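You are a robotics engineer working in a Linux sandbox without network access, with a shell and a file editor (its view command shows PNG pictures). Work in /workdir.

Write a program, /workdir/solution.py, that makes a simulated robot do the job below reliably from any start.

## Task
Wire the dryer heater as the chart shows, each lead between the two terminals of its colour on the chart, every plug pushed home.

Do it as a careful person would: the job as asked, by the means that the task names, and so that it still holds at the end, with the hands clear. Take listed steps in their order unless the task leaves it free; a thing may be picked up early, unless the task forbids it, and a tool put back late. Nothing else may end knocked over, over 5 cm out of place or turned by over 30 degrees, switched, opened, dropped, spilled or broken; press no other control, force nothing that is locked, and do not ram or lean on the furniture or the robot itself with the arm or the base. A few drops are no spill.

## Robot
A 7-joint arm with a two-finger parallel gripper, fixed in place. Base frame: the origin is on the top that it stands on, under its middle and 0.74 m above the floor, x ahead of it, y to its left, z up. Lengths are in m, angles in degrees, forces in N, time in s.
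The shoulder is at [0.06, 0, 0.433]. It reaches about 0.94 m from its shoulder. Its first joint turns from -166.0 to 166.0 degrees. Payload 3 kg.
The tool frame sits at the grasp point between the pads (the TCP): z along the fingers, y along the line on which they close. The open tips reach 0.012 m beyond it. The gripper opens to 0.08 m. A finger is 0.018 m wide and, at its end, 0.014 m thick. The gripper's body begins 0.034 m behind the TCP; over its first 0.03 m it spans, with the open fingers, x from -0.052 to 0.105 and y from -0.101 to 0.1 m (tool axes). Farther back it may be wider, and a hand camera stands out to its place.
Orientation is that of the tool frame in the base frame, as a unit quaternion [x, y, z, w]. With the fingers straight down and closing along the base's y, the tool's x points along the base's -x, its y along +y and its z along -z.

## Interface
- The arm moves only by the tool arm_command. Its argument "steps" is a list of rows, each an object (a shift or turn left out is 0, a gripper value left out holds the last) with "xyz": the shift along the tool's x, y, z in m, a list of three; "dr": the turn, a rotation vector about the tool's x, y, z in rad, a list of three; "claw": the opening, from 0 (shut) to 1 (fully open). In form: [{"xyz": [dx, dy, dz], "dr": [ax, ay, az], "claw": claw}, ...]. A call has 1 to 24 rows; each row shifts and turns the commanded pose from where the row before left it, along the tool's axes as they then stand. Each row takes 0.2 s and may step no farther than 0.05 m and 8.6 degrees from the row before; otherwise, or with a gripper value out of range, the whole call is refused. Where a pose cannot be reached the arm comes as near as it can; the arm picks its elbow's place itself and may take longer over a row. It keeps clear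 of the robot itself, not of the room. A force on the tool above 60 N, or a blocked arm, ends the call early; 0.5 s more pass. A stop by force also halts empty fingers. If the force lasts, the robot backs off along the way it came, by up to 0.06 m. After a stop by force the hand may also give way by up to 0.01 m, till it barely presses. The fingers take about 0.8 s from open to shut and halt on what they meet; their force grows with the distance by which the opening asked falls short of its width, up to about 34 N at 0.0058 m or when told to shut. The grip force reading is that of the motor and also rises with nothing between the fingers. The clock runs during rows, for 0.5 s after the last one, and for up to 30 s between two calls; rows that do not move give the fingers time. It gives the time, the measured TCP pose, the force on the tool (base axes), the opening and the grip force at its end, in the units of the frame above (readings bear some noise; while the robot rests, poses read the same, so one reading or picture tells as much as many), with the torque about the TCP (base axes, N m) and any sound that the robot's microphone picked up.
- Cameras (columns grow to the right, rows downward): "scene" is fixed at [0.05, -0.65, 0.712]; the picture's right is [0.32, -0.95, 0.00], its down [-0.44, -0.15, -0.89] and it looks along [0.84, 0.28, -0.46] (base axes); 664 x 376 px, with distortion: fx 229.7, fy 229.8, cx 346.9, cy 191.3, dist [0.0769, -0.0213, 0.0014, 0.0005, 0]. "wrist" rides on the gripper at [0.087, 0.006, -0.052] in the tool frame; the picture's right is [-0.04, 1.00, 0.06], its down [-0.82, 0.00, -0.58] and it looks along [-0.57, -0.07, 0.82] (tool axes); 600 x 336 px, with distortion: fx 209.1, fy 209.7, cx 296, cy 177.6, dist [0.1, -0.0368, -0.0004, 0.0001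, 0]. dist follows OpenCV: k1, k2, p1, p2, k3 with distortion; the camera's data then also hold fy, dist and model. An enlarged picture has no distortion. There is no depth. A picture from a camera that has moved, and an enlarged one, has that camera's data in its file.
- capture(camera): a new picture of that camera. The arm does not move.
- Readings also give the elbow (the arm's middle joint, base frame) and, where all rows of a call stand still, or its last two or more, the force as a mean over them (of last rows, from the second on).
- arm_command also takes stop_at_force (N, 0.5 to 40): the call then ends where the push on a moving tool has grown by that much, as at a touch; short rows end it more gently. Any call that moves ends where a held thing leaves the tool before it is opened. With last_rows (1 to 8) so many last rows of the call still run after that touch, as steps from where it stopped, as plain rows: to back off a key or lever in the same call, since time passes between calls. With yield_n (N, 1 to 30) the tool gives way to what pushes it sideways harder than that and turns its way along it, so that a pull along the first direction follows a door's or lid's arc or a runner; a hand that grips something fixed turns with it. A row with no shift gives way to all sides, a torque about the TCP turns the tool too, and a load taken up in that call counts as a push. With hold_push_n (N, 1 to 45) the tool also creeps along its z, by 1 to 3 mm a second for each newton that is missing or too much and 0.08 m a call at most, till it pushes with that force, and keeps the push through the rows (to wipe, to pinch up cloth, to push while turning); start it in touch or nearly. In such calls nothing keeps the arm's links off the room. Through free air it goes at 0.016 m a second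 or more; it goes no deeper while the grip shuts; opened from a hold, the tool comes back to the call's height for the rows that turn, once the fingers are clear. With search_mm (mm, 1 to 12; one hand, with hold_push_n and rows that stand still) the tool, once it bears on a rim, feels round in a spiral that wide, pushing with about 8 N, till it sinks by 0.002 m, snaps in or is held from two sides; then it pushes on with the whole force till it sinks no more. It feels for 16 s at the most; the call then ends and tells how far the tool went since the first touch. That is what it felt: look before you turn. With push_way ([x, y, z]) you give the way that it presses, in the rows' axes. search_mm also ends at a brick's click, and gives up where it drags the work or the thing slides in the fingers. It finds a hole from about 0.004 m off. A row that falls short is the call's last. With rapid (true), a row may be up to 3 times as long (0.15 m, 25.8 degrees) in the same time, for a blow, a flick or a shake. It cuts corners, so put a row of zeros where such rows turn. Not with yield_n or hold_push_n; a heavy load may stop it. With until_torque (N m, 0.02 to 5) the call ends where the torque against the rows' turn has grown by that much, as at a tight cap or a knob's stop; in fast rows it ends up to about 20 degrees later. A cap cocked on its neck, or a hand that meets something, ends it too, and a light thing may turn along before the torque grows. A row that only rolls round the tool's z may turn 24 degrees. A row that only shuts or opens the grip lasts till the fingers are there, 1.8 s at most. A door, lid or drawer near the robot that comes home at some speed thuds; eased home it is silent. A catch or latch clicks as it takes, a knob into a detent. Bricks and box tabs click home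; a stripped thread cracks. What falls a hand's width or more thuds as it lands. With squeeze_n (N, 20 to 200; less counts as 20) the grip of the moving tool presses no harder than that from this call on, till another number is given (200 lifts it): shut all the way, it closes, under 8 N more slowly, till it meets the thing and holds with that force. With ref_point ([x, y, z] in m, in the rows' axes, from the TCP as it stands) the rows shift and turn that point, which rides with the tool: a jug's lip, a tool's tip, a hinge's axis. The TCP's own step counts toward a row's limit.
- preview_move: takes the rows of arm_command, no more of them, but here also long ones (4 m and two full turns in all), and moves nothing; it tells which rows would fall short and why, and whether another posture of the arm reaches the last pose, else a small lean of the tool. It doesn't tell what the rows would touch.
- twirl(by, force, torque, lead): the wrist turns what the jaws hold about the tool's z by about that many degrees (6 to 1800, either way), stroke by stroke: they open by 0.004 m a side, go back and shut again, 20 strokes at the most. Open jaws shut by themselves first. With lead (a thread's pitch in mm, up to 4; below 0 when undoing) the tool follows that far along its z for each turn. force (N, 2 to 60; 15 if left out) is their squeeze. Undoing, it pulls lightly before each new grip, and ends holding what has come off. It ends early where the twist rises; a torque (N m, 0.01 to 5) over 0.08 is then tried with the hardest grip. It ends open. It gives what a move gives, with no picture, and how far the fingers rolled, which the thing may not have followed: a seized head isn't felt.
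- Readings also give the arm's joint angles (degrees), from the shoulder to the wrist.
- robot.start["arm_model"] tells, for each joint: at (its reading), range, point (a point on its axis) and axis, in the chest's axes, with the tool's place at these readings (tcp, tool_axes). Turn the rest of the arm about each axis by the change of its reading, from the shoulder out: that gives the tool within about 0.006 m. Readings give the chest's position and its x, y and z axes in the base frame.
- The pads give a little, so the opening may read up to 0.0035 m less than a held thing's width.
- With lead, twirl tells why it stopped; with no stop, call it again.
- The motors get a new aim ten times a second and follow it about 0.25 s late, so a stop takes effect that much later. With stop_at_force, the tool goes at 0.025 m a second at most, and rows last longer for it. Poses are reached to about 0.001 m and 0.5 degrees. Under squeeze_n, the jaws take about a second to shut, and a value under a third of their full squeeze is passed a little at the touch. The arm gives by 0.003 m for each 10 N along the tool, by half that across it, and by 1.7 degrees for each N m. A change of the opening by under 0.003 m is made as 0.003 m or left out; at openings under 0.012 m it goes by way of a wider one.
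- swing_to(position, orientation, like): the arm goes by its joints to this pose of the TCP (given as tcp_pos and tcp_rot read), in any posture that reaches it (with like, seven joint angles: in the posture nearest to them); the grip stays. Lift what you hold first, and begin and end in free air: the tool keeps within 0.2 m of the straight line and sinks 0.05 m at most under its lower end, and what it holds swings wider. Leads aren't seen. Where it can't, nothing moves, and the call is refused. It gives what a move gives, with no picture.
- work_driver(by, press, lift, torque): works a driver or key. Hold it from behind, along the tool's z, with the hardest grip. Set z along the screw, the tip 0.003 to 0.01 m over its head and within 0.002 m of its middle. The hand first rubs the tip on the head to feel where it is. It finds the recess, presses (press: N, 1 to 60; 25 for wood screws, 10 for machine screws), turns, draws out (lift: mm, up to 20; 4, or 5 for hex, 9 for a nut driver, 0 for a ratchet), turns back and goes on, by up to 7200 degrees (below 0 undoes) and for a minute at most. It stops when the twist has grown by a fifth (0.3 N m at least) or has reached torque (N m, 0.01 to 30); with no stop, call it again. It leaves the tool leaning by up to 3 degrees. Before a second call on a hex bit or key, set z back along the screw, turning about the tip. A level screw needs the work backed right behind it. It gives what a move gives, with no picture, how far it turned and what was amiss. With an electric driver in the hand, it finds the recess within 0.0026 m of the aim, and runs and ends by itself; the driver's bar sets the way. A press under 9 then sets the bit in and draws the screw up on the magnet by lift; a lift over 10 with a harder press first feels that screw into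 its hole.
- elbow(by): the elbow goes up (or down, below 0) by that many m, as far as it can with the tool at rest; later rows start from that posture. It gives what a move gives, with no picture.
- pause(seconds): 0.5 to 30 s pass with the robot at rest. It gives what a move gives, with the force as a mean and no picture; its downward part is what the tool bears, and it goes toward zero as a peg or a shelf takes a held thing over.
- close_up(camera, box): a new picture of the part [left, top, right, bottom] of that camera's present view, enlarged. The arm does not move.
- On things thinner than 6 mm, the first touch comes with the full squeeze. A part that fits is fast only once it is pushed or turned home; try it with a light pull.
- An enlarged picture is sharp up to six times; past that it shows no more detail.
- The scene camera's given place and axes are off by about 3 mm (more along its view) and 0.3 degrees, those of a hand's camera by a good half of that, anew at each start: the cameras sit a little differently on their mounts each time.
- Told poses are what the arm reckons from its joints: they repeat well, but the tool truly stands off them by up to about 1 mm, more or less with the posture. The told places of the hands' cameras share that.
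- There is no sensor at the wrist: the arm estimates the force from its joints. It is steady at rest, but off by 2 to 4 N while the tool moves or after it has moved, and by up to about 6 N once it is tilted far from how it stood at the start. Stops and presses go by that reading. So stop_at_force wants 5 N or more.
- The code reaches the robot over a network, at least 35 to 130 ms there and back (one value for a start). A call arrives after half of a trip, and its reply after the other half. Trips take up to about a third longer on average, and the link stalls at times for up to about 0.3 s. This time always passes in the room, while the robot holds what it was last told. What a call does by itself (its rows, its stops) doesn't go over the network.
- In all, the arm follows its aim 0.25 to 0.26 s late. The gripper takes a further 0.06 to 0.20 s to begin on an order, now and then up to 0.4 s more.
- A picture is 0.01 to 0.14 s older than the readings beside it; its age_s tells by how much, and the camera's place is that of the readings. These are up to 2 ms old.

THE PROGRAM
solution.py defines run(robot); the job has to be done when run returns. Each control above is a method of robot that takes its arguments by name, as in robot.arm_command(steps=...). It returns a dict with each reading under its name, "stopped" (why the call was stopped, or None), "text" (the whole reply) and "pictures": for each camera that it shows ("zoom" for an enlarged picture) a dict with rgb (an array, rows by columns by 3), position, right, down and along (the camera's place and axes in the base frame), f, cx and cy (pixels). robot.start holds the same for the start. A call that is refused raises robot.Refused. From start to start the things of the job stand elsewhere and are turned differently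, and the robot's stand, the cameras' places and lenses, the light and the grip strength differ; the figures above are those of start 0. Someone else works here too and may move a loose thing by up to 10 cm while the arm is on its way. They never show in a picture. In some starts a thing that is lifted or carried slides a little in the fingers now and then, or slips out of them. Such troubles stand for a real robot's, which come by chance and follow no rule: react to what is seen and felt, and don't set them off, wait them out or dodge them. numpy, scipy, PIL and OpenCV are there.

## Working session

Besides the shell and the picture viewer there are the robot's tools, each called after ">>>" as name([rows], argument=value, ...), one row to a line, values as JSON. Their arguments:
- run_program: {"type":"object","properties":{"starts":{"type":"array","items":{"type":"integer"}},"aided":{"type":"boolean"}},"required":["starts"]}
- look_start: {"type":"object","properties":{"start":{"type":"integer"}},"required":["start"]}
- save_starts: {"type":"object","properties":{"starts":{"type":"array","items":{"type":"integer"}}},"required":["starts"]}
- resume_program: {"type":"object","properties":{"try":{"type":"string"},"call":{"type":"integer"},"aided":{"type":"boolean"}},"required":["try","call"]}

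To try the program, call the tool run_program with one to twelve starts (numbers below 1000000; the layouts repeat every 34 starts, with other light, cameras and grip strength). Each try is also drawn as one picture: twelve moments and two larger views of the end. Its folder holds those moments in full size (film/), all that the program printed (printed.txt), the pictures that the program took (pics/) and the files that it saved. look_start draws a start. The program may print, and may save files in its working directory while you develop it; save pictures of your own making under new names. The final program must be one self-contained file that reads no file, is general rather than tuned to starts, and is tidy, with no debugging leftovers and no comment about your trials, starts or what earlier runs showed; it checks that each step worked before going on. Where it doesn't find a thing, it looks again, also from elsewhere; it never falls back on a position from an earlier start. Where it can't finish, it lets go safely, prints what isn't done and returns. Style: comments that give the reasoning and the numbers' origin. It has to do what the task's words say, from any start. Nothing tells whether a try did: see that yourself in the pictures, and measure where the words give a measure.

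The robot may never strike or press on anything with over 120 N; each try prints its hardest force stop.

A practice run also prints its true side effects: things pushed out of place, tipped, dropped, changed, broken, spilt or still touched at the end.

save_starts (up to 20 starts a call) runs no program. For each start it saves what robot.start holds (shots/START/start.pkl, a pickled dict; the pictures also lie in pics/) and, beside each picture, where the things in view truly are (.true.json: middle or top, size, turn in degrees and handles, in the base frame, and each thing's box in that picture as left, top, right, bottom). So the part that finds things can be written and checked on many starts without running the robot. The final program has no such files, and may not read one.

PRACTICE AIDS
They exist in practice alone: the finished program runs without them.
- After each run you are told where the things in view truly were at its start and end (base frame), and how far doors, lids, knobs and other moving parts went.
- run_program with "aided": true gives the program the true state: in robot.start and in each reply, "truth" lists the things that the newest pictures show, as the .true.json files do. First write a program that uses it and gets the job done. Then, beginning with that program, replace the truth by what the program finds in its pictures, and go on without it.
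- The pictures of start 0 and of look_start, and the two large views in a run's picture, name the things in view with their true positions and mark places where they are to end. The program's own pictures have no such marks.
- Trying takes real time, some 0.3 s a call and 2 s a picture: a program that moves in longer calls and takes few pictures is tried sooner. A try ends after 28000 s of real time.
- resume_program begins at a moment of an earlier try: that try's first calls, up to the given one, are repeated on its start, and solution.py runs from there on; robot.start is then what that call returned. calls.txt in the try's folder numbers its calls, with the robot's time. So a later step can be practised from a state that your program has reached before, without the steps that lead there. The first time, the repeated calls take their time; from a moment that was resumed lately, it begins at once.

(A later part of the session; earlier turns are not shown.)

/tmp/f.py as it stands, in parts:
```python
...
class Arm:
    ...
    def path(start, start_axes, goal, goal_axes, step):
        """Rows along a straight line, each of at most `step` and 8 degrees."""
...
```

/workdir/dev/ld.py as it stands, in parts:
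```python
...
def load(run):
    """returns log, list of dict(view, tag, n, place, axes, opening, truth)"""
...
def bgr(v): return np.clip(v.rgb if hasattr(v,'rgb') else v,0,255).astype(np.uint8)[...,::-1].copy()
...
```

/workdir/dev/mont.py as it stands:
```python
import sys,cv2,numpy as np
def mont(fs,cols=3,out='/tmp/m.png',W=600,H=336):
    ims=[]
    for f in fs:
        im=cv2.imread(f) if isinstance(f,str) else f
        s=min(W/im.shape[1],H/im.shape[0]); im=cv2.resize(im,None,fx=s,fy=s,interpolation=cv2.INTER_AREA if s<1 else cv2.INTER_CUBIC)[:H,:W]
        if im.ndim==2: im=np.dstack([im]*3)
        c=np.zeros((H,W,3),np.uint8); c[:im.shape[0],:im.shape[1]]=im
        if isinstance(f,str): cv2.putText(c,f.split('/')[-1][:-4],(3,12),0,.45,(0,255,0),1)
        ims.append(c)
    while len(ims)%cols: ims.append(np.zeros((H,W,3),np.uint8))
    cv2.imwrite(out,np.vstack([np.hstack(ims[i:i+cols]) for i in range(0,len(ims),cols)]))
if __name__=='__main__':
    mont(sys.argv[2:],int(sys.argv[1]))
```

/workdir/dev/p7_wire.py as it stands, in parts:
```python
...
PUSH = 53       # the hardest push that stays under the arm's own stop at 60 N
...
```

```bash
cd /workdir; cat dev/p1_core.py dev/p2_arm.py
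```

```text
"""Wire the dryer heater: read the chart, then push each lead's two plugs into their sockets.

Everything is measured with the hand's camera, as the arm often stands in the scene camera's way.
Lengths are in metres (MM turns millimetres into them), angles in degrees, forces in newtons.
"""
import itertools
from collections import Counter

import cv2
import numpy as np
from scipy import ndimage
from scipy.optimize import least_squares, minimize
from scipy.spatial.transform import Rotation

MM = 0.001
UP = np.array([0.0, 0.0, 1.0])

# The parts' shapes, as measured in enlarged pictures. Their size varies by some percent, so they
# are multiplied by a scale that is measured on the row of sockets.
# Heater frame: origin on the bench under the middle of that row, x from socket 1 to socket 8,
# y into the heater, z up.
BLOCK_X = np.array([-123.2, -41.1, 41.1, 123.2]) * MM
SOCKET_X = (BLOCK_X[:, None] + np.array([-16.85, 16.85]) * MM).ravel()
SOCKET_Z = 41.5 * MM
HEATER_TOP = 88 * MM
PLUG_RADIUS = 5.6 * MM
BARREL, PIN, BOOT = 24.5 * MM, 12.7 * MM, 10 * MM
CORD_RADIUS = 2 * MM
CORD = 0.29                 # a cord's least length


class Stuck(Exception):
    """The job cannot go on."""


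# ---------------------------------------------------------------- geometry and pictures

def unit(v):
    v = np.asarray(v, float)
    return v / np.linalg.norm(v, axis=-1, keepdims=True)


def heading(yaw):
    return np.array([np.cos(np.radians(yaw)), np.sin(np.radians(yaw)), 0.0])


def yaw_of(v):
    return float(np.degrees(np.arctan2(v[1], v[0])))


def wrap(angle):
    return (angle + 180) % 360 - 180


def tool_axes(yaw, lean=0.0):
    """The hand facing along `yaw`, its camera at the rear, the fingertips `lean` degrees ahead."""
    ahead, t = heading(yaw), np.radians(lean)
    z = ahead * np.sin(t) - UP * np.cos(t)
    x = -ahead * np.cos(t) - UP * np.sin(t)
    return np.column_stack([x, np.cross(z, x), z])


def lattice(origin, a, a_steps, b, b_steps):
    """Points of a plane, as a picture: columns run along `a`, rows along `b`."""
    return (origin + np.asarray(a_steps)[None, :, None] * a
            + np.asarray(b_steps)[:, None, None] * b)


def corners(box):
    return np.array(list(itertools.product(*box)), float)


def box_gap(points, box):
    low, high = np.transpose(box)
    return np.maximum(low - points, points - high).max(-1).min()


def smooth(image, sigma):
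    return cv2.GaussianBlur(np.asarray(image, np.float32), (0, 0), sigma)


class View:
    """A picture with its camera. `hidden` are convex sets of points that block the sight."""

    def __init__(self, picture, shift=0.0, hidden=()):
        self.rgb = np.asarray(picture["rgb"], np.float32)
        self.place = np.asarray(picture["position"], float) + shift
        self.axes = np.array([picture[k] for k in ("right", "down", "along")], float)
        self.focal = np.array([picture["f"], picture.get("fy", picture["f"])], float)
        self.centre = np.array([picture["cx"], picture["cy"]], float)
        self.dist = np.asarray(picture.get("dist", np.zeros(5)), float)
        self.size = np.array(self.rgb.shape[1::-1])
        self.clear = np.ones(self.rgb.shape[:2], np.uint8)
        self.hide(hidden)

    def hide(self, shapes):
        for points in shapes:
            # Only the part of a shape that is before the camera can be projected.
            depth = (points - self.place) @ self.axes[2] - 0.01
            cuts = [points[a] + (points[b] - points[a]) * depth[a] / (depth[a] - depth[b])
                    for a in np.flatnonzero(depth > 0) for b in np.flatnonzero(depth <= 0)]
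            if (depth > 0).any():
                hull = cv2.convexHull(self.project([*points[depth > 0], *cuts]).astype(np.int32))
                cv2.fillConvexPoly(self.clear, hull, 0)
        return self

    def project(self, points):
        local = (np.asarray(points) - self.place) @ self.axes.T
        depth = np.maximum(local[..., 2], MM)
        x, y = local[..., 0] / depth, local[..., 1] / depth
        if self.dist.any():
            # The lens polynomial folds back beyond the picture's corners, so it is held there.
            k1, k2, p1, p2, k3 = self.dist
            r2 = np.minimum(x * x + y * y, np.sum((self.size / 2 / self.focal) ** 2))
            gain = 1 + r2 * (k1 + r2 * (k2 + r2 * k3))
            x, y = (x * gain + 2 * p1 * x * y + p2 * (r2 + 2 * x * x),
                    y * gain + 2 * p2 * x * y + p1 * (r2 + 2 * y * y))
        pixels = np.clip(np.stack([x, y], -1) * self.focal + self.centre, -2e5, 2e5)
        return np.where(depth[..., None] > MM, pixels, -2e5)

    def sample(self, points):
        """The colours at these points of the room, and whether each is in sight."""
        pixels = self.project(points).astype(np.float32)
        shape = pixels.shape[:-1]
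        pixels = pixels.reshape(-1, shape[-1], 2)
        rgb = cv2.remap(self.rgb, pixels, None, cv2.INTER_LINEAR, borderMode=cv2.BORDER_REPLICATE)
        seen = cv2.remap(self.clear, pixels, None, cv2.INTER_NEAREST)
        return rgb.reshape(shape + (3,)), seen.reshape(shape) > 0


# ---------------------------------------------------------------- the arm

FULL_OPENING = 0.08
FINGER_TIP = 11.7 * MM       # how far the fingers reach beyond the TCP, by touch
PAD_HALF = 9 * MM            # half a finger's width
FINGER_THICK = 14 * MM
SHOULDER = np.array([0.06, 0.0, 0.433])
# The robot's own stand, base frame: the plate with what it bears, and the round foot under it.
PLATE = [(-0.19, 0.153), (-0.128, 0.218), (0.065, 0.25)]
FOOT = np.array([heading(yaw) * 0.134 + UP * z for yaw in range(0, 360, 15) for z in (-0.01, 0.02)])
# The hand's underside in tool axes: body, its wider upper part, plug box, camera, fingers.
HAND = np.vstack([corners([(-20, 20), np.linspace(-101, 101, 21), (-34,)]),
                  corners([(-28, 28), np.linspace(-101, 101, 21), (-55,)]),
                  corners([(-52, -36), (-22, 0, 22), (-48,)]),
                  corners([(71, 90, 108), np.linspace(-65, 65, 14), (-43,)]),
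                  corners([(-9, 9), (-25, -11, 11, 25), (12,)]),
                  corners([(-11, 11), (-40, 40), (-22,)])]) * MM


def reach_of(place):
    return np.hypot(*(place - SHOULDER)[..., :2].T)


def finger_shapes(opening):
    """Each finger's tip and its slanting shank as corner points in tool axes, with some margin."""
    shapes = []
    for side in (-1, 1):
        tip = corners([(-11, 11), (-1.5, 16), (-9, 14)])
        root = corners([(-13, 13), (12, 29), (-38, -24)])
        shank = np.vstack([corners([(-12, 12), (5, 18), (-5,)]), root])
        shapes += [(part * MM + [0, opening / 2, 0]) * [1, side, 1] for part in (tip, shank)]
    return shapes


class Kinematics:
    """The arm's joints, to choose a posture: left to itself the arm winds up against its stops."""

    def __init__(self, start):
        model, chest = start["arm_model"], np.array(start["chest position"])
        self.at, self.range = np.array(model["at"]), np.array(model["range"]).T
        self.points = np.array(model["point"] + [model["tcp"]]) + chest
        self.hinges = unit(model["axis"])
        self.tool = Rotation.from_quat(start["tcp_rot"]).as_matrix()

    def forward(self, joints):
        """For many postures: the places of the joints and TCP, the joint axes, the tool axes."""
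        turn = np.tile(np.eye(3), (len(joints), 1, 1))
        places, hinges = [turn @ self.points[0]], []
        for k, angle in enumerate(np.radians(joints - self.at).T):
            hinges.append(turn @ self.hinges[k])
            turn = turn @ Rotation.from_rotvec(angle[:, None] * self.hinges[k]).as_matrix()
            places.append(places[-1] + turn @ (self.points[k + 1] - self.points[k]))
        return np.stack(places, 1), np.stack(hinges, 1), turn @ self.tool

    def solve(self, joints, place, axes, lever=0.3):
        """From each posture the nearest one with this tool pose, and its cost (inf: none).

        A radian counts as `lever` metres.
        """
        low, high = self.range
        for _ in range(25):
            joints = np.clip(joints, low + 2, high - 2)
            places, hinges, tool = self.forward(joints)
            twist = Rotation.from_matrix(axes @ tool.transpose(0, 2, 1)).as_rotvec()
            error = np.hstack([place - places[:, 7], lever * twist])
            rates = np.dstack([np.cross(hinges, places[:, 7:] - places[:, :7]), lever * hinges])
            damped = rates.transpose(0, 2, 1) @ rates + 2e-4 * np.eye(6)
            step = np.degrees(rates @ np.linalg.solve(damped, error[..., None]))[..., 0]
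            joints = joints + step / np.maximum(np.abs(step).max(1, keepdims=True) / 25, 1)
        margin = np.minimum(joints - low, high - joints)
        elbow, wrist = places[:, 3], places[:, 5]
        # The robot refuses a wrist within about 0.2 m of its column; a high elbow clears the chart.
        cost = ((np.maximum(25 - margin, 0) ** 2).sum(1) / 100 + (joints[:, 2] / 70) ** 2
                + (joints[:, 4] / 100) ** 2 + (np.maximum(0.55 - elbow[:, 2], 0) / 0.08) ** 2
                + (np.maximum(0.25 - reach_of(wrist), 0) / 0.02) ** 2)
        return joints, np.where(np.linalg.norm(error, axis=1) < MM, cost, np.inf)

    def posture(self, poses, now, turning=500):
        """The posture at the first pose from which the others are best reached, and its cost.

        In choosing it, `turning` degrees of joint travel from `now` count as a cost of 1.
        """
        place, axes = poses[0]
        arm = yaw_of(place - SHOULDER)
        twist = yaw_of(axes[:, 1]) - 90 - arm
        guesses = [[arm - swivel, bend, swivel, 140, roll, 25, wrap(45 - twist - roll) - 45]
                   for swivel in (-30, 0, 30) for bend in (-25, 35)
                   for roll in range(-150, 151, 30)]
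        first, cost = self.solve(np.array(guesses + [now], float), place, axes)
        joints = first
        for pose in poses[1:]:
            joints, here = self.solve(joints, *pose)
            cost = np.maximum(cost, here)
        best = np.argmin(cost + np.abs(first - now).sum(1) / turning)
        return first[best], cost[best]

    def pose(self, joints):
        places, _, tools = self.forward(joints[None])
        return places[0, 7], tools[0]

    def flip(self, start, goal):
        """Postures up to `goal` that bend the wrist over to its other side.

        Midway the tool is in line with the forearm, so it tilts by some 15 degrees. It rises by
        the 0.03 m by which that lowers the hand's body.
        """
        parts = np.linspace(0, 1, 7)[1:, None]
        first, last = self.forward(np.array([start, goal]))[0][:, 7]
        places = first + parts * (last - first) + UP * 0.03 * np.sin(np.pi * parts)
        return list(self.solve(start + parts * (goal - start), places, np.eye(3), lever=0)[0])

    def stages(self, start, goal, most, depth=3):
        """Postures up to `goal`, `most` degrees apart, between which the tool goes straight."""
        if min(start[5], goal[5]) < -8 and abs(goal - start)[4] > 90:
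            dbg('FLIP')
            return self.flip(start, goal)
        middle = (start + goal) / 2
        places, _, tools = self.forward(np.array([start, middle, goal]))
        wanted = (places[0, 7] + places[2, 7]) / 2
        fingers = tools[..., 2]
        upright = Rotation.from_rotvec(np.cross(fingers[1], unit(fingers[0] + fingers[2])))
        stray = places[1, 7] - wanted
        if depth and (np.linalg.norm(stray) > 0.02 or stray[2] < -5 * MM
                      or upright.magnitude() > 0.1 or abs(goal - start).max() > most):
            (middle,), _ = self.solve(middle[None], wanted, upright.as_matrix() @ tools[1])
            if np.linalg.norm(self.pose(middle)[0] - wanted) < 0.02:
                return (self.stages(start, middle, most, depth - 1)
                        + self.stages(middle, goal, most, depth - 1))
            dbg('no stage', stray, upright.magnitude())
        return [goal]


class Arm:
    """Moves in the base frame, and pictures from the hand's camera."""

    def __init__(self, robot):
        self.robot = robot
        self.heard = set()
        self.kinematics = Kinematics(robot.start)
        self.note(robot.start)
        camera = robot.start["pictures"]["wrist"]
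        self.lens = camera
        self.camera_place = self.axes.T @ (camera["position"] - self.place)
        self.camera_axes = np.array([camera[k] for k in ("right", "down", "along")]) @ self.axes
        self.camera_error = np.zeros(3)

    def note(self, reply):
        self.place = np.array(reply["tcp_pos"], float)
        self.axes = Rotation.from_quat(reply["tcp_rot"]).as_matrix()
        self.force = np.array(reply["force"], float)
        self.opening = reply["grip_width"]
        self.joints = np.array(reply["joint angles"], float)
        self.stopped = reply["stopped"]
        self.heard |= {sound for sound in ("snap", "pop") if sound in str(reply.get("heard"))}

    def command(self, rows, **options):
        """Runs the rows; False if they were stopped."""
        for first in range(0, len(rows), 24):
            self.note(self.robot.arm_command(steps=rows[first:first + 24], **options))
            if self.stopped:
                return False
        return True

    @staticmethod
    def path(start, start_axes, goal, goal_axes, step):
        """Rows along a straight line, each of at most `step` and 8 degrees."""
        turn = Rotation.from_matrix(start_axes.T @ goal_axes).as_rotvec()
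        angle = np.degrees(np.linalg.norm(turn))
        count = int(max(np.linalg.norm(goal - start) / step, angle / 8)) + 1
        shift = start_axes.T @ (goal - start) / count
        return [{"xyz": Rotation.from_rotvec(-turn * k / count).apply(shift).tolist(),
                 "dr": (turn / count).tolist()} for k in range(count)]

    def is_at(self, place, axes):
        turn = Rotation.from_matrix(axes.T @ self.axes).magnitude()
        return np.linalg.norm(place - self.place) < 4 * MM and np.degrees(turn) < 3

    def move(self, goal, axes=None, step=0.03, **options):
        """Goes there in a straight line; False if it is stopped or falls short."""
        axes = self.axes if axes is None else axes
        # Rows count from the commanded pose, so an arm that was giving to a load needs a second go.
        for _ in range(2):
            if not self.command(self.path(self.place, self.axes, goal, axes, step), **options):
                return False
            if self.is_at(goal, axes):
                return True
        return False

    def shift(self, by, step=0.03, **options):
        return self.move(self.place + by, None, step, **options)

    def swing(self, joints, stop_at_force=np.inf):
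        """Goes to this posture by the joints; False if that is refused.

        A swing feels nothing under 60 N, so to stop at less it goes by 15 mm at a time.
        """
        distance = np.linalg.norm(self.kinematics.pose(joints)[0] - self.place)
        count = 1 + int(distance / 0.015) * np.isfinite(stop_at_force)
        limit = max(stop_at_force, np.linalg.norm(self.force) + 2)
        for posture in np.linspace(self.joints, joints, count + 1)[1:]:
            place, axes = self.kinematics.pose(posture)
            orientation = Rotation.from_matrix(axes).as_quat()
            try:
                self.note(self.robot.swing_to(position=place.tolist(), like=posture.tolist(),
                                              orientation=orientation.tolist()))
            except self.robot.Refused as e:
                dbg('refused', e)
                return False
            if self.stopped or np.linalg.norm(self.force) > limit:
                self.stopped = self.stopped or "held back"
                break
        return True

    def travel(self, place, axes, then=(), **guard):
        """Goes there into the posture that best suits the poses that follow; False if it can't.

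        With a guard (stop_at_force) rows do the moving, since they stop at once. Swings then only
        change the posture on the spot, or unroll the forearm, which rows cannot.
        """
        # With a lead in the fingers, a strained posture is better than turning the long way round.
        turning = 40 if self.is_shut() else 500
        goal, cost = self.kinematics.posture([(place, axes), *then], self.joints, turning)
        dbg('travel', place, round(yaw_of(-axes[:, 0])), goal.round(), round(cost, 1))
        stages = self.kinematics.stages(self.joints, goal, 40 if guard else 100)
        for joints in stages if np.isfinite(cost) else []:
            unrolls = abs(self.joints[4]) > max(abs(joints[4]) + 15, 75)
            if guard and not unrolls or not self.swing(joints, **guard):
                pose = self.kinematics.pose(joints)
                (turned,), (strain,) = self.kinematics.solve(joints[None], self.place, self.axes)
                if np.isfinite(strain) and abs(turned - self.joints).max() > 20:
                    self.swing(turned)
                if self.shortfall([pose]):
                    dbg('SHORT')
                    continue
                self.move(*pose, **guard)
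            if self.stopped:
                return False
        return self.is_at(place, axes) or (not self.shortfall([(place, axes)])
                                           and self.move(place, axes, **guard))

    def shortfall(self, poses):
        """Why the arm could not go straight through these (place, axes); empty if it could."""
        rows, last = [], (self.place, self.axes)
        for place, axes in poses:
            rows.append({"xyz": (last[1].T @ (place - last[0])).tolist(),
                         "dr": Rotation.from_matrix(last[1].T @ axes).as_rotvec().tolist()})
            last = place, axes
        return str(self.robot.preview_move(steps=rows).get("would fall short", ""))

    def grip(self, opening):
        self.command([{"claw": float(np.clip(opening / FULL_OPENING, 0, 1))}, {}])

    def is_shut(self):
        """Whether the fingers are nearer together than they ever are around a loose plug."""
        return self.opening < 0.016

    def settle(self):
        """The arm creeps for a moment after a move, and a picture is older than its pose."""
        self.note(self.robot.pause(seconds=0.5))

    def looking_pose(self, target, yaw, dip, distance):
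        """The tool pose that puts the camera `distance` from `target`, looking down by `dip`."""
        along = self.camera_axes[2]
        axes = tool_axes(yaw, 90 - dip - np.degrees(np.arctan2(-along[0], along[2])))
        sight = heading(yaw) * np.cos(np.radians(dip)) - UP * np.sin(np.radians(dip))
        return target - sight * distance - axes @ self.camera_place, axes

    def as_view(self, picture):
        body = corners([(-0.02, 0.022), (-0.105, 0.105), (-0.06, -0.033)])
        hidden = [self.place + part @ self.axes.T for part in (body, *finger_shapes(self.opening))]
        return View(picture, self.axes @ self.camera_error, hidden)

    def picture(self):
        return self.as_view(self.robot.capture(camera="wrist")["pictures"]["wrist"])

    def close_up(self, points):
        """An enlarged picture of the part of the view that holds these points."""
        right, down, along = self.camera_axes @ self.axes.T
        whole = View(dict(self.lens, position=self.place + self.axes @ self.camera_place,
                          right=right, down=down, along=along), self.axes @ self.camera_error)
        pixels = np.clip(whole.project(points), 0, whole.size)
        middle = (pixels.min(0) + pixels.max(0)) / 2
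        half = whole.size / 2 * np.clip(max(np.ptp(pixels, axis=0) / whole.size), 1 / 6, 1)
        middle = np.clip(middle, half, whole.size - half)
        box = [int(round(v)) for v in (*(middle - half), *(middle + half))]
        return self.as_view(self.robot.close_up(camera="wrist", box=box)["pictures"]["zoom"])

    def calibrate(self):
        """The camera sits up to 3 mm off its told place. The fingers in its view show how far."""
        shots = []
        for opening in (12 * MM, FULL_OPENING):
            self.grip(opening)
            self.settle()
            half = opening / 2 + FINGER_THICK
            tips = corners([(-PAD_HALF, PAD_HALF), (-half, half), (-PAD_HALF, FINGER_TIP)])
            view = self.close_up(self.place + tips @ self.axes.T)
            shots.append((view, self.place, self.axes, self.opening))
        # Two edges between a black pad and its white finger, in tool axes from the pad's face.
        run = np.linspace(-1, 1, 12)[:, None]
        edges = np.vstack([[9, 9.43, 2.5] + run * [0, 0, 3], [0, 8.06, -7] + run * [5, 0, 0]])

        def dullness(x, gaps):
            # x: the camera's error, and how far blur moves the edges outward, in mm.
            total = 0
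            for (view, place, axes, opening), side in itertools.product(shots, (-1, 1)):
                outward = opening / 2 / MM + x[3] + np.array([gaps, np.negative(gaps)])
                points = (edges + outward[..., None, None] * [0, 1, 0]) * [1, side, 1] - x[:3]
                white, black = np.sqrt(view.sample(place + points * MM @ axes.T)[0].mean(-1))
                total -= (white - black).mean()
            return total

        trials = corners([np.arange(-4, 4.1), np.arange(-4, 4.1, 0.5), np.arange(-4, 4.1, 2), (0,)])
        best = min(trials, key=lambda x: dullness(x, (0.3, 0.6, 0.9)))
        fit = minimize(dullness, best, args=((0.1, 0.2, 0.3, 0.4),), method="Nelder-Mead",
                       options={"initial_simplex": best + 0.4 * np.eye(5, 4)})
        self.camera_error = fit.x[:3] * MM
        keep('camera_error', self.camera_error); dbg('camera', fit.x, fit.fun)
```

```bash
cd /workdir; dev/rg 040_start67 467 490; dev/rg 040_start67 412 425; cat dev/ld.py; python3 - <<'E'
import pickle,cv2,numpy as np
L=pickle.load(open('runs/040_start67/log.pkl','rb'))
cu=[e for e in L if e['call']=='close_up']
print([e['n'] for e in cu if e['n']>440])
E
```

```text
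#467 arm_c 1 695.7 [0.469 -0.1652 0.0394] [-11.0 -48.9 -1.2] 0.0064 [-22 38 -1 139 -9 1 -87]
push -10.3 50.1 [-0.4 -0.1] set()
#468 arm_c 1 696.4 [0.469 -0.1652 0.0394] [-11.8 -51.1 -1.3] 0.0064 [-22 38 -1 139 -9 1 -87]
push -10.3 52.4 [-0.4 -0.1] set()
#469 arm_c 1 697.2 [0.469 -0.165 0.0393] [-12.3 -53.2 -1.5] 0.0064 [-22 38 -1 139 -9 1 -87]
push -10.1 54.6 [-0.4 -0.2] set()
PUSH -10.1 55N set()
#470 arm_c 2 698.2 [0.4691 -0.1653 0.0392] [-2.1 -17.5 -1.0] 0.0066 [-23 38 0 139 -10 1 -88]
PRESS 0.0066
#471 arm_c 2 700.2 [0.4697 -0.1663 0.039] [3.4 -0.1 0.7] 0.0196 [-23 38 0 139 -10 1 -88]
#472 arm_c 2 702.1 [0.4712 -0.1589 0.0725] [0.4 1.0 -0.8] 0.0196 [-25 32 1 142 -10 4 -88]
#473 arm_c 1 703.0 [0.4696 -0.166 0.0724] [0.5 0.9 -2.3] 0.0196 [-25 32 1 142 -10 5 -88]
#474 arm_c 2 704.5 [0.4696 -0.1663 0.0723] [0.5 0.9 -2.3] 0.0796 [-25 32 1 142 -10 5 -88]
#475 arm_c 2 706.9 [0.4695 -0.1665 0.117] [0.4 -0.4 0.7] 0.0796 [-27 24 3 145 -10 10 -89]
travel [ 0.4044 -0.2012 0.2972] 76 [-29. -12. 5. 156. -40. 39. -68.] 0.7
#477 arm_c 7 715.3 [0.4044 -0.2014 0.2976] [-0.8 -0.7 -0.8] 0.0796 [-14 -12 -9 155 -43 40 -65]
travel [ 0.4044 -0.2012 0.2972] 76 [-15. -12. -10. 156. -44. 41. -65.] 0.7
#478 swing 0 716.1 [0.4046 -0.2014 0.2975] [-0.8 -0.7 -0.8] 0.0796 [-14 -12 -9 155 -43 40 -65]
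SURVEY yel[-218. -106.]-4/0.97 yel[-162. -110.]-4/0.96 front -0.287
BURDEN {}
#488 preview_move would fall short: row 2 (row 2: the arm would meet the robot's body; short by 0.04 m and 0.0 degrees; no clear posture reaches the l
#489 preview_move would fall short: row 2 (row 2: the arm would meet the robot's body; short by 0.044 m and 0.0 degrees; no clear posture reaches the 
#412 arm_c 2 604.9 [0.3798 -0.2388 0.0182] [0.3 0.5 1.0] 0.0256 [-38 41 -3 143 -25 -5 -138]
#413 arm_c 16 608.6 [0.3798 -0.2389 0.0028] [-0.1 0.5 5.3] 0.0256 [-37 44 -4 142 -25 -7 -137]
TOUCH [ 0.2 -0.7 -1.1] -6.1
#414 arm_c 1 609.4 [0.3798 -0.2389 0.0028] [0.1 0.3 3.2] 0.0256 [-37 44 -4 142 -25 -7 -137]
#415 arm_c 2 610.8 [0.3796 -0.2391 0.0028] [-0.5 0.1 3.7] 0.0106 [-37 44 -4 142 -25 -7 -137]
GRIP 0.0106
#416 arm_c 3 614.1 [0.3794 -0.2378 0.0708] [0.7 -0.2 -0.1] 0.0106 [-42 31 0 148 -27 0 -138]
#417 arm_c 1 614.9 [0.3801 -0.2394 0.072] [-0.1 -0.4 0.4] 0.0106 [-43 30 0 148 -27 0 -138]
travel [ 0.4693 -0.1656 0.0722] 76 [-26. 33. 0. 142. -21. 5. -80.] 0.0
#419 arm_c 3 618.0 [0.4247 -0.203 0.0722] [0.3 -0.3 -1.7] 0.0104 [-31 31 0 146 -14 1 -116]
#421 arm_c 3 621.0 [0.469 -0.1648 0.0722] [-2.3 -2.0 -0.3] 0.0104 [-18 32 -3 143 -2 3 -93]
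#422 arm_c 2 622.9 [0.4716 -0.1563 0.0415] [-0.7 -3.2 1.7] 0.0104 [-17 38 -3 140 -2 1 -92]
#424 arm_c 10 626.8 [0.475 -0.1413 0.0413] [0.0 -1.6 -0.3] 0.0104 [-15 38 -3 140 -2 1 -90] stopped in row 10: changed by as much as was asked; the com
ENTER 6 [-0.5 8.9 0.2]
push 8.9 1.5 [-0.5 0.2] set()
#425 arm_c 3 627.9 [0.4749 -0.1412 0.0413] [-2.5 -6.4 2.8] 0.0104 [-15 38 -3 140 -2 1 -90]
push 9.0 6.8 [-0.6 0.2] set()
import sys,pickle,glob,time,os;sys.path.insert(0,'/workdir/dev')
from mont import mont
exec(compile(''.join(open(f).read() for f in sorted(glob.glob('/workdir/dev/p[0-9]*.py'))),'/workdir/dev/all.py','exec'))
open('/workdir/dev/all.py','w').write(''.join(open(f).read() for f in sorted(glob.glob('/workdir/dev/p[0-9]*.py'))))
np.set_printoptions(precision=2,suppress=True,linewidth=200)
class _R: pass
def load(run):
    """returns log, list of dict(view, tag, n, place, axes, opening, truth)"""
    L=pickle.load(open(f'/workdir/runs/{run}/log.pkl','rb'))
    for e in L:
        if 'reply' in e:
            for p in e['reply']['pictures'].values(): p['rgb']=cv2.imdecode(p['rgb'],1)
    r=_R();r.start=L[0]['reply'];arm=Arm(r);V=[];tag=(None,None);K={}
    for e in L[1:]:
        if e['call']=='keep':
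            tag=(e['name'],e['value']);K[e['name']]=e['value']
            if e['name']=='camera_error': arm.camera_error=e['value']
            continue
        o=e['reply']
        if 'tcp_pos' in o: arm.note(o)
        for p in o['pictures'].values():
            V.append(dict(view=arm.as_view(p),pic=p,tag=tag[0],val=tag[1],n=e['n'],place=arm.place,axes=arm.axes,opening=arm.opening,truth=o.get('truth'),K=dict(K),joints=arm.joints,where=e.get('where')))
    return L,V
def bgr(v): return np.clip(v.rgb if hasattr(v,'rgb') else v,0,255).astype(np.uint8)[...,::-1].copy()
PAL=np.array([[0,0,0],[0,0,255],[0,200,230],[255,80,0]],float)
def showb(b,plugs=(),crop=True):
    im=np.full(b.seen.shape+(3,),120.);im[b.seen]=255
    for c in range(4): im+=b.shares[...,c:c+1]*(PAL[c]-im)
    im=im.astype(np.uint8)
    pt=lambda p:tuple(int(v) for v in b.cells(p))[::-1]
    for p in plugs:
        cv2.arrowedLine(im,pt(p.middle),pt(p.middle+p.axis*.03),(0,200,0),1,tipLength=.3)
        for q,_ in b.cord(p): cv2.circle(im,pt(q),1,(255,0,255),-1)
    im=im[::-1].copy()
    for p in plugs:
        x,y=pt(p.middle+p.axis*.04);cv2.putText(im,'%d'%(getattr(p,'score',0)*100),(x-8,im.shape[0]-y),0,.4,(0,120,0),1)
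    return im
def dbg(*a): pass
def keep(*a): pass
[451, 480, 499, 502, 543, 544, 545, 548, 549, 550, 557, 560, 594, 599, 602, 645, 648, 652, 655, 658, 661, 664, 667, 677]
```

```bash
cd /workdir; cat dev/mont.py; python3 - <<'E'
import sys;sys.path.insert(0,'dev')
from ld import *
L,V=load('040_start67')
print([(v['n'],v['tag']) for v in V if 395<v['n']<412])
ims=[bgr(v['view']) for v in V if v['n'] in (451,658,661,664) or (400<v['n']<411)]
print([i.shape for i in ims])
h=[cv2.resize(i,(640,358)) for i in ims]
while len(h)%2: h.append(h[0]*0)
cv2.imwrite('/tmp/m.png',np.vstack([np.hstack(h[k:k+2]) for k in range(0,len(h),2)]))
E
```

```text
import sys,cv2,numpy as np
def mont(fs,cols=3,out='/tmp/m.png',W=600,H=336):
    ims=[]
    for f in fs:
        im=cv2.imread(f) if isinstance(f,str) else f
        s=min(W/im.shape[1],H/im.shape[0]); im=cv2.resize(im,None,fx=s,fy=s,interpolation=cv2.INTER_AREA if s<1 else cv2.INTER_CUBIC)[:H,:W]
        if im.ndim==2: im=np.dstack([im]*3)
        c=np.zeros((H,W,3),np.uint8); c[:im.shape[0],:im.shape[1]]=im
        if isinstance(f,str): cv2.putText(c,f.split('/')[-1][:-4],(3,12),0,.45,(0,255,0),1)
        ims.append(c)
    while len(ims)%cols: ims.append(np.zeros((H,W,3),np.uint8))
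    cv2.imwrite(out,np.vstack([np.hstack(ims[i:i+cols]) for i in range(0,len(ims),cols)]))
if __name__=='__main__':
    mont(sys.argv[2:],int(sys.argv[1]))
[(400, 'survey'), (404, 'close'), (407, 'close')]
[(332, 600, 3), (332, 600, 3), (332, 600, 3), (332, 600, 3), (332, 600, 3), (332, 600, 3)]
```

View /tmp/m.png

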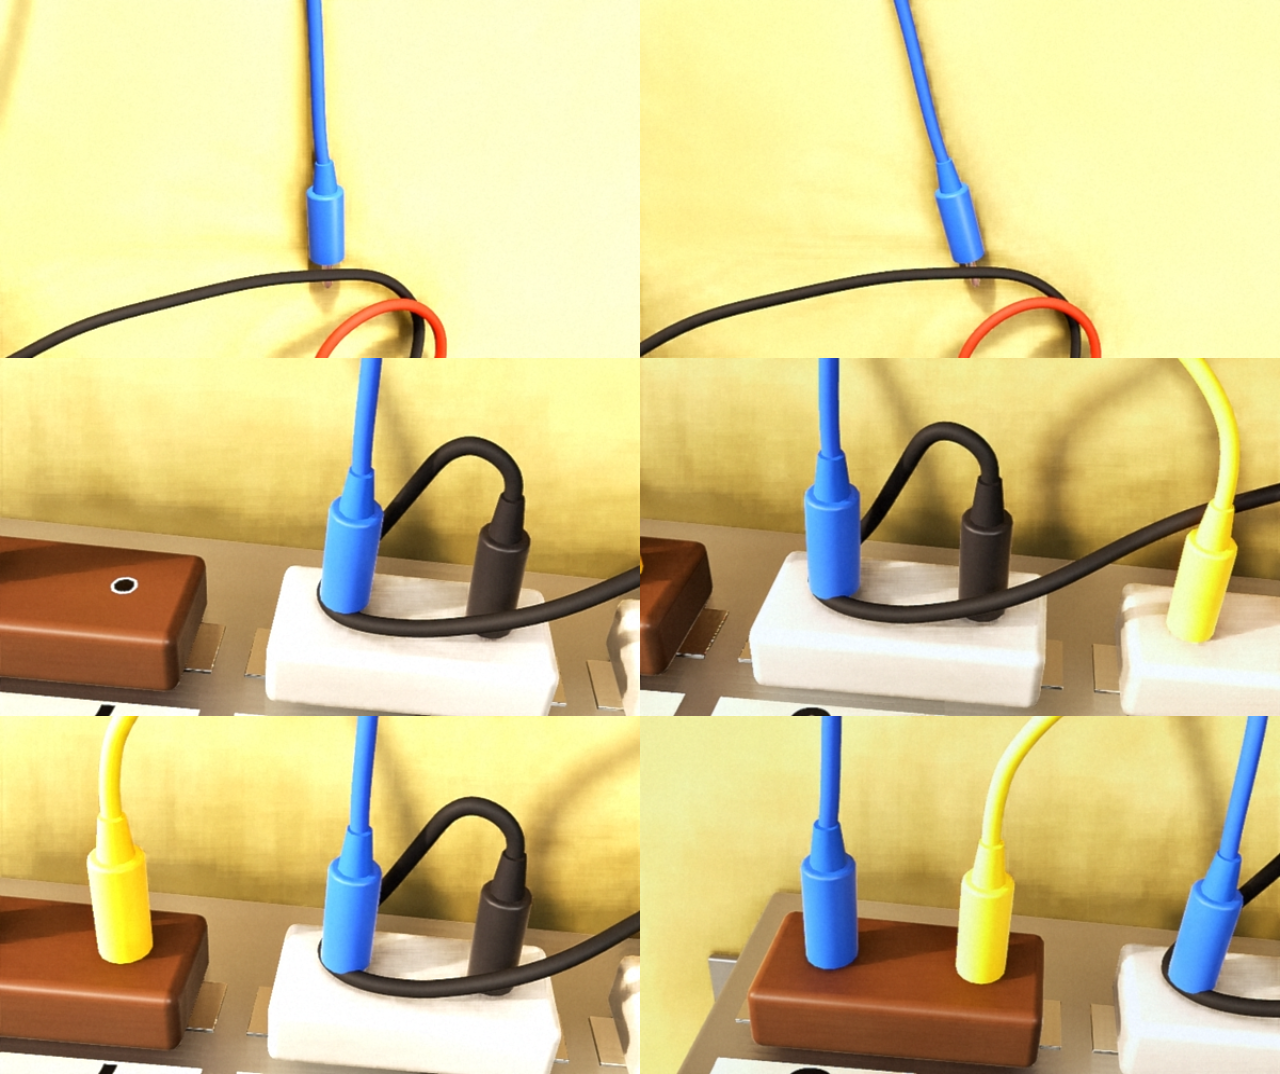

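```bash
cd /workdir; for r in runs/0{24,25,29,30,38,40}_*; do n=$(grep -c "^PUSH.*snap" $r/dbg.txt); m=$(grep "^PUSH" $r/dbg.txt | grep -vc snap); if [ $n != 8 -o $m != 0 ]; then echo "$r snaps $n nosnap $m: $(grep -E '^(PUSH|PRESS|ENTER)' $r/dbg.txt | grep -B1 -A3 -E "^PUSH.*set\(\)" | tr '\n' ' ' | tr -s ' ' | cut -c1-400)"; fi; done; cat runs/0{24,25,29,30,38,40}_*/dbg.txt | grep "^PUSH.*snap" | awk '{print int($3/5)*5}' | sort -n | uniq -c | tr '\n' ';'; cat runs/040_start67/printed.txt; tail -3 runs/040_start67/calls.txt | cut -c1-200
```

```text
runs/025_start12 snaps 7 nosnap 2: ENTER 7 [ 0.2 4.4 -0.8] PUSH 9.7 47N set() PUSH -2.7 53N set() PRESS 0.0059 ENTER 5 [ 0.2 4.4 -0.2] PUSH 13.8 34N {'snap'} 
runs/025_start18 snaps 8 nosnap 1: PUSH 13.3 16N {'snap'} PUSH -2.5 52N set() PRESS 0.0049 
runs/030_start116 snaps 6 nosnap 0: 
runs/030_start126 snaps 8 nosnap 1: ENTER 2 [-0.5 3. 0.6] PUSH 19.0 10N set() PUSH 2.4 22N {'snap'} PRESS 0.0062 ENTER 4 [-0. 1. 0.5] 
runs/038_start48 snaps 8 nosnap 2: ENTER 3 [-0.4 1.1 0.2] PUSH 19.0 45N set() PUSH 2.6 5N set() PRESS 0.0062 ENTER 3 [-0.2 9.2 0.5] PUSH 13.6 12N {'snap'} 
runs/040_start67 snaps 7 nosnap 2: ENTER 6 [-0.5 8.9 0.2] PUSH 18.2 53N set() PUSH -10.1 55N set() PRESS 0.0066 ENTER 4 [-0. 7.6 -0.2] PUSH 12.0 11N {'snap'} 
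     33 0;     60 5;    130 10;    125 15;     76 20;     38 25;     19 30;      3 35;All eight plugs are home.
rounds 12
real 1045 cpu 49
672 967.4 s swing_to
673 968.5 s pause
674 968.5 s close_up
```

```bash
cd /workdir; cat dev/p6_plan.py
```

```text
# ---------------------------------------------------------------- choosing the next move

GRIP_BEHIND = 2.5 * MM      # from the barrel's middle, so that the pads stay off the socket's block
# A springy cord lets its free plug rest this far to the side of the seated one. Nearer, the plug
# is pushed up to the heater and under its own cord; farther off, it is drawn along.
SPREAD = 0.12, 0.19
LEAST_LEAN = -4             # at a socket, a hand that leans farther ahead rests on the heater's lid
STRAINED = 30               # a posture that costs more has several joints at their ends
CLEARLY = 0.7               # a plug in plain view scores over this; shadows and crossings do not


class Hold:
    """A way to take a lead at `point`: by the plug, or `distance` down its cord.

    `way` is the yaw toward the pin there. The hand faces `skew` off that, backward if near 180.
    """

    def __init__(self, plug, point, way, distance, skew, lean):
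        self.plug, self.point, self.way, self.distance = plug, point, way, distance
        self.skew, self.lean, self.yaw = skew, lean, way + skew
        self.axes = tool_axes(self.yaw, lean)
        self.slant = wrap(2 * skew) / 2
        self.level_lean = lean - np.degrees(np.arcsin(plug.axis[2]))
        self.direct = distance == 0 and abs(skew) < 90 and lean >= LEAST_LEAN
        # Shutting pads turn a skew plug straight; the opening leaves 3.5 mm on each side of it.
        slant = np.radians(abs(self.slant))
        self.opening = 2 * (PAD_HALF * np.tan(slant) + PLUG_RADIUS / np.cos(slant) + 3.5 * MM)
        self.cost = self.clutter = self.tries = 0
        self.onward = []

    def place(self, level):
        """The TCP with the fingertips at this height, over the hold."""
        lean = np.radians(self.lean)
        depth = FINGER_TIP * np.cos(lean) + PAD_HALF * abs(np.sin(lean))
        place = self.point - heading(self.yaw) * (depth - PLUG_RADIUS) * np.tan(lean)
        return np.array([place[0], place[1], level + depth])


def plug_holds(plug):
    point = plug.middle - plug.axis * GRIP_BEHIND
    return [Hold(plug, point, yaw_of(plug.axis), 0, skew + back, lean)
            for skew in range(-30, 31, 10) for back in (0, 180)
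            for lean in (0, 10, LEAST_LEAN, -12)]


def cord_holds(plug):
    """Holds on the half of the cord that is nearer to this plug."""
    holds = []
    for count, (point, way) in enumerate(plug.cord[::2]):
        distance = np.linalg.norm(plug.cord[0][0] - plug.middle) + 0.01 * count
        if 0.03 < distance < CORD / 2:
            holds += [Hold(plug, point, way, distance, skew + back, lean)
                      for skew in (0, -20, 20, -40, 40) for back in (0, 180)
                      for lean in (0, 12, -20, -35)]
    return holds


class Planner:
    """Surveys the bench and weighs the moves. A cost of 1 is about the trouble of an extra move."""

    def __init__(self, arm, heater):
        self.arm, self.heater = arm, heater
        self.bench = Bench(heater)
        self.plugs, self.clearances, self.tried = [], [], []
        self.sides = itertools.cycle([(-0.18, -0.15), (0.18, -0.15), (0, -0.26)])

    def lookout(self, x, y, height=SURVEY):
        """The tool pose at this height with the camera over (x, y) before the heater."""
        # With this lean the fingers are seen against the heater and hide none of the bench.
        axes = tool_axes(self.heater.yaw, -25)
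        place = self.heater.over(self.heater.at(x, y, 0) - axes @ self.arm.camera_place, height)
        # The arm is at ease from 0.3 to 0.65 m before its shoulder.
        farther = np.clip(reach_of(place), 0.3, 0.65) - reach_of(place)
        return place + heading(yaw_of(place - SHOULDER)) * farther, axes

    def look_down(self, x, y):
        """The bench and the loose plugs as seen from that lookout."""
        arm, heater = self.arm, self.heater
        arm.travel(*self.lookout(x, y))
        arm.settle()
        bench, wanted = Bench(heater, self.bench.front), heater.wanted()
        side = np.sign(heater.local(SHOULDER)[0])
        for middle in (x, x + 0.3 * side, x - 0.3 * side):
            keep('survey', (middle - x, sorted(heater.seated)))
            view = arm.close_up(heater.box((middle - 0.17, middle + 0.17), (-0.3, 0.04), (0,)))
            bench.add(view.hide(heater.fixtures()))
            plugs = [plug for colour in wanted for plug in bench.plugs(colour)[:wanted[colour]]]
            if sum(plug.score > CLEARLY for plug in plugs) == sum(wanted.values()):
                break
        plugs += [plug for colour in wanted for plug in bench.hidden_plugs(colour)]
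        dbg('SURVEY', *[f'{COLOURS[p.colour][:3]}{(heater.local(p.middle)[:2] / MM).round()}{wrap(yaw_of(p.axis) - heater.yaw):.0f}/{p.score:.2f}' for p in plugs], 'front', round(bench.front, 3))
        return bench, plugs

    def survey(self):
        """Looks from above, and from one side too if some lead shows no plug clearly."""
        self.bench, self.plugs = above = self.look_down(0, -0.15)
        if set(self.heater.wanted()) - {plug.colour for plug in self.plugs if plug.score > CLEARLY}:
            self.bench, self.plugs = max(above, self.look_down(*next(self.sides)),
                                         key=lambda look: sum(plug.score + 0.1 for plug in look[1]))
        self.bench.drop_shadows()
        others = [np.delete(self.bench.leads, colour, -1).any(-1) for colour in range(len(COLOURS))]
        self.clearances = [ndimage.distance_transform_edt(~leads) * MM for leads in others]
        dbg('BURDEN', {COLOURS[c]: round(self.burden(c), 1) for c in {p.colour for p in self.plugs} if self.burden(c)})

    def clutter(self, hold, maps):
        """How much cord (1: one right across a finger) is where the fingers come down and shut."""
        heater = self.heater
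        reach = hold.opening / 2 + FINGER_THICK
        across = np.arange(-reach, reach, 2 * MM)
        offsets = lattice(0, heading(hold.yaw), np.arange(-10, 11, 2) * MM, hold.axes[:, 1], across)
        points = np.array([heater.over(hold.point, z) + offsets for z in np.arange(3, 44, 5) * MM])
        # A cord can only be where each view that sees the place shows its colour.
        shown, seen = map(np.array, zip(*(bench.may_hold(points) for bench in maps)))
        cords = shown.any(0) & (shown | ~seen).all(0)
        # What the survey shows along the line of the hold is the thing to be held.
        aside = abs((maps[0].behind(points) - maps[0].behind(hold.point)) @ heading(hold.way + 90))
        cords[0] &= aside[0, ..., None] > (CORD_RADIUS if hold.distance else PLUG_RADIUS) + 2.5 * MM
        cords[1:, ..., hold.plug.colour] &= aside[1:] > PLUG_RADIUS + 4 * MM
        between = (abs(across) < hold.opening / 2 + 3 * MM)[:, None]
        lying = cords[0].any(-1) * np.where(between, 2, 0.5)
        # A wired lead's cord hangs in the air; between the fingers it would catch above the pads.
        wired = sorted({heater.chart[index] for index in heater.seated})
        hanging = cords[1:][..., wired].any((0, -1)) * np.where(between, 1.5, 0.2)
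        # A finger that lands on another plug stays too high to grip.
        barrels = np.array([plug.middle + plug.axis * along * MM - hold.point for plug in self.plugs
                            for along in (-14, -7, 0, 7) if plug.score and plug is not hold.plug])
        apart = abs(barrels.reshape(-1, 3) @ tool_axes(hold.yaw)[:, :2]) - (PAD_HALF, reach)
        return (lying + hanging).sum() / 15 + 2.5 * (apart.max(1) < PLUG_RADIUS + 2 * MM).any()

    def rate(self, holds, maps):
        """The holds for which the hand has room, the best first."""
        rated = []
        for hold in holds:
            place = hold.place(self.heater.level)
            room = self.heater.room(place, hold.axes)
            if room < 4 * MM or not 0.15 < reach_of(place) < 0.76:
                continue
            hold.clutter = self.clutter(hold, maps)
            hold.cost = (0.35 * (hold.slant / 30) ** 2 + abs(hold.lean) / 100
                         + 0.4 * (wrap(hold.yaw - self.heater.yaw) / 180) ** 2
                         + 0.4 * ramp(room, 12 * MM, 4 * MM) + 0.8 * hold.clutter
                         + (not hold.direct) + 5 * hold.distance
                         + 2 * max(0.8 - hold.plug.score, 0))
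            # The socket has to right a plug that cannot be held level.
            hold.cost += hold.direct * max(LEAST_LEAN - hold.level_lean, 0) / 15
            # A lead that still lies where it was tried before calls for another hold.
            for earlier in self.tried:
                if (earlier.plug.colour == hold.plug.colour
                        and np.linalg.norm(earlier.point - hold.point) < 0.015):
                    hold.tries += 1
                    hold.cost += 0.7 + 0.7 * (abs(wrap(earlier.yaw - hold.yaw)) < 8)
            rated.append(hold)
        return sorted(rated, key=lambda hold: hold.cost)

    def mate(self, plug):
        """The x and y of the lead's other end, and its side: 1 if to this plug's right, or -1."""
        right = np.cross(plug.axis, UP)
        mate = self.heater.anchor(plug.colour)
        if mate is None:
            mate = next((other.middle for other in self.plugs
                         if other.colour == plug.colour and other is not plug),
                        plug.middle + right * plug.bend() * 0.055)
        leaning = plug.bend() + np.clip((mate - plug.middle) @ right / 0.03, -0.5, 0.5)
        return *self.heater.local(mate)[:2], 1 if leaning > 0 else -1

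    def awkward(self, colour, x, y):
        """The cost of a plug's lying there: near other cords, near the heater, or out of reach."""
        spot = self.heater.at(x, y, 0)
        return (1.5 * ramp(self.clearances[colour][self.bench.cells(spot)], 0.055, 0.015)
                + ramp(y, -0.15, -0.08) * (abs(x) < 0.23)
                + 1.5 * ramp(abs(reach_of(spot) - 0.48), 0.2, 0.28))

    def buries(self, colour, plug):
        """What it costs if this lead, once wired, keeps the hand from a plug of another lead."""
        heater = self.heater
        x, y, _ = heater.local(plug.middle)
        ends, own = (SOCKET_X[np.equal(heater.chart, lead)] * heater.scale
                     for lead in (colour, plug.colour))
        x = np.clip(x, own[0] - SPREAD[1], own[1] + SPREAD[1])
        # Its cord hangs in a loop up to 0.19 m long; the fingers need 0.03 m beside that, and the
        # hand's body, 0.1 m to each side, must stay behind its plugs.
        loop = np.ptp(ends) / 2 * np.sqrt(ramp(y, -0.2, -0.05)) + 0.03
        covered = y > -0.21 and abs(x - ends.mean()) < loop
        hemmed_in = y > -0.052 and abs(x - ends).min() < 0.11
        # Within 0.06 m of the heater, not even the plug's cord comes out from under the loop.
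        return 2.0 if covered and y > -0.06 else 1.1 * (covered or hemmed_in)

    def burial(self, first=None, spared=None):
        """The cost of the plugs that get buried in the best order of the leads."""
        orders = itertools.permutations({plug.colour for plug in self.plugs})
        return min(sum(self.buries(earlier, plug) for plug in self.plugs if plug.colour != spared
                       for earlier in order[:order.index(plug.colour)])
                   for order in orders if first in (None, order[0]))

    def burden(self, colour):
        """What it costs that this lead, lifted by its ends, drags along leads that lie on it."""
        others = [other for other in self.heater.wanted() if other != colour]
        nearest = min(self.bench.covered(plug, others)
                      for plug in self.plugs if plug.colour == colour)
        return 2 * ramp(nearest, CORD * 2 / 3, 0.08)

    def socket_for(self, plug):
        """What plugging it in now costs the other plugs; the best socket; the x to go by way of."""
        heater = self.heater
        sockets = heater.open_sockets(plug.colour)
        if len(sockets) == 1:
            # A lead that is begun is finished first, unless that is very troublesome.
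            return -3, sockets[0], []
        harm = self.burial(first=plug.colour) + self.burden(plug.colour)
        x, y, side = self.mate(plug)
        options = []
        for index in sockets:
            offset = x - SOCKET_X[index] * heater.scale
            crossed = side * offset < -0.03
            way = -side if crossed else side
            pushed = np.clip(way * offset, *SPREAD) - way * offset
            behind = np.clip(np.clip(y, -0.15, -0.09), y - abs(pushed), y + abs(pushed))
            # Spread first by a detour, the lead pushes its free plug aside instead of ahead.
            detour = [np.clip(x - way * SPREAD[1], -0.19, 0.19)] if pushed > 0 else []
            options.append((harm + 1.5 * crossed + 12 * max(pushed, 0) + abs(pushed)
                            + self.awkward(plug.colour, x + way * pushed, behind), index, detour))
        return min(options)

    def spots(self, plug):
        """Where a plug could be laid to be taken anew, the best first: (cost, x, y, its yaw)."""
        heater, spots = self.heater, []
        mate_x, mate_y, side = self.mate(plug)
        anchored = heater.anchor(plug.colour) is not None
        goal_x = SOCKET_X[heater.open_sockets(plug.colour)].mean()
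        # A loose lead reaches 0.16 m behind its plugs, and only its bend may pass the bench's edge.
        least_y = min(max(self.bench.front + (0.07 if anchored else 0.14), -0.2), -0.08)
        for x, y in itertools.product(np.linspace(-0.3, 0.3, 41), np.arange(least_y, -0.07, 0.01)):
            spread = side * (mate_x - x)
            if anchored:
                # It springs round to point away from the cord's bend, 0.13 m behind the other plug.
                yaw = yaw_of([y - mate_y + 0.13, 0.7 * (mate_x - x)])
                unrest = abs(np.clip(abs(spread), *SPREAD) - abs(spread))
            else:
                yaw, unrest = 0, max(0.07 - spread, 0)
            cost = (self.awkward(plug.colour, x, y) + 1.5 * ramp(unrest, 0, 0.1)
                    + 2 * np.linalg.norm(heater.at(x, y, 0) - plug.middle)
                    + 2 * abs(x - goal_x) * (not anchored)
                    + (wrap(heater.yaw + yaw - yaw_of(plug.axis)) / 120) ** 2)
            spots.append((cost, x, y, heater.yaw + yaw))
        return sorted(spots)

    def destination(self, hold):
        """Where to carry a hold so that its plug comes to lie well; None if nowhere is safe."""
        heater, plug = self.heater, hold.plug
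        anchor = heater.anchor(plug.colour)
        spots, offset = self.spots(plug)[:150], hold.point - plug.middle
        for (_, x, y, yaw), twist in itertools.product(spots, (0, -30, 30, -60, 60)):
            spot, turn = heater.at(x, y, PLUG_RADIUS), yaw + twist - yaw_of(plug.axis)
            point = spot + Rotation.from_rotvec(UP * np.radians(turn)).apply(offset)
            # The cord bends before the plug follows; a taut cord would pull the other plug out.
            point += unit(spot - plug.middle) * 0.25 * hold.distance
            span = 0 if anchor is None else np.linalg.norm(point - anchor) + hold.distance
            if (np.linalg.norm(spot - plug.middle) < 0.03 + 0.2 * hold.distance
                    or heater.local(point)[1] < self.bench.front + 0.025
                    or not 0.22 < reach_of(point) < 0.72 or span > CORD - 0.02):
                continue
            straightened = hold.skew - hold.slant
            goal = Hold(plug, point, hold.way + turn, hold.distance, straightened, hold.lean)
            if heater.room(goal.place(heater.level), goal.axes) > 8 * MM:
                return goal
        return None

    def effort(self, hold):
        """What the hold costs the arm (inf: it can't); notes the pose that it can go on to."""
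        arm, heater = self.arm, self.heater
        down = hold.place(heater.level)
        poses = [(heater.over(down), hold.axes), (down, hold.axes)]
        joints, strain = arm.kinematics.posture(poses, arm.joints)
        if strain > STRAINED:
            return np.inf
        if hold.direct:
            socket = heater.socket(self.socket_for(hold.plug)[1])
            goal = socket - heater.inward * BARREL, tool_axes(heater.yaw, hold.lean)
        elif laid := self.destination(hold):
            goal = laid.place(heater.level), laid.axes
        else:
            return np.inf
        if "no clear posture" in arm.shortfall(poses):
            return np.inf
        # Turning the long way round twists a plug's cord, and flings a lead held by its cord about.
        long_way = 0.8 if hold.direct else 2.5
        onward = arm.kinematics.posture([*poses, goal], arm.joints)
        if onward[1] < strain + 10:
            hold.onward, (joints, strain), long_way = [goal], onward, 0
        return long_way + max(strain - 4, 0) / 15 + 0.5 * ramp(abs(joints[4]), 80, 120)

    def choose(self):
        """The best hold on any loose lead that the arm can take up, or None."""
        holds = []
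        for plug in self.plugs:
            plugged = laid = self.socket_for(plug)[0]
            moves = sum(hold.plug.colour == plug.colour and not hold.direct for hold in self.tried)
            # Where every order buries some lead wholly, it pays to draw that one out beforehand.
            spared = self.burial(spared=plug.colour)
            if spared + 3 < self.burial() and not moves:
                laid = min(spared, plugged)
            options = cord_holds(plug) + (plug_holds(plug) if plug.score else [])
            for hold in self.rate(options, [self.bench]):
                # Laying a lead anew promises less with each time that it was done.
                hold.cost += plugged if hold.direct else laid + 0.15 * moves
                holds.append(hold)
        best, least = None, np.inf
        for hold in sorted(holds, key=lambda hold: hold.cost)[:400]:
            if hold.cost >= least:
                break
            hold.cost += self.effort(hold)
            if hold.cost < least:
                best, least = hold, hold.cost
        return best
```

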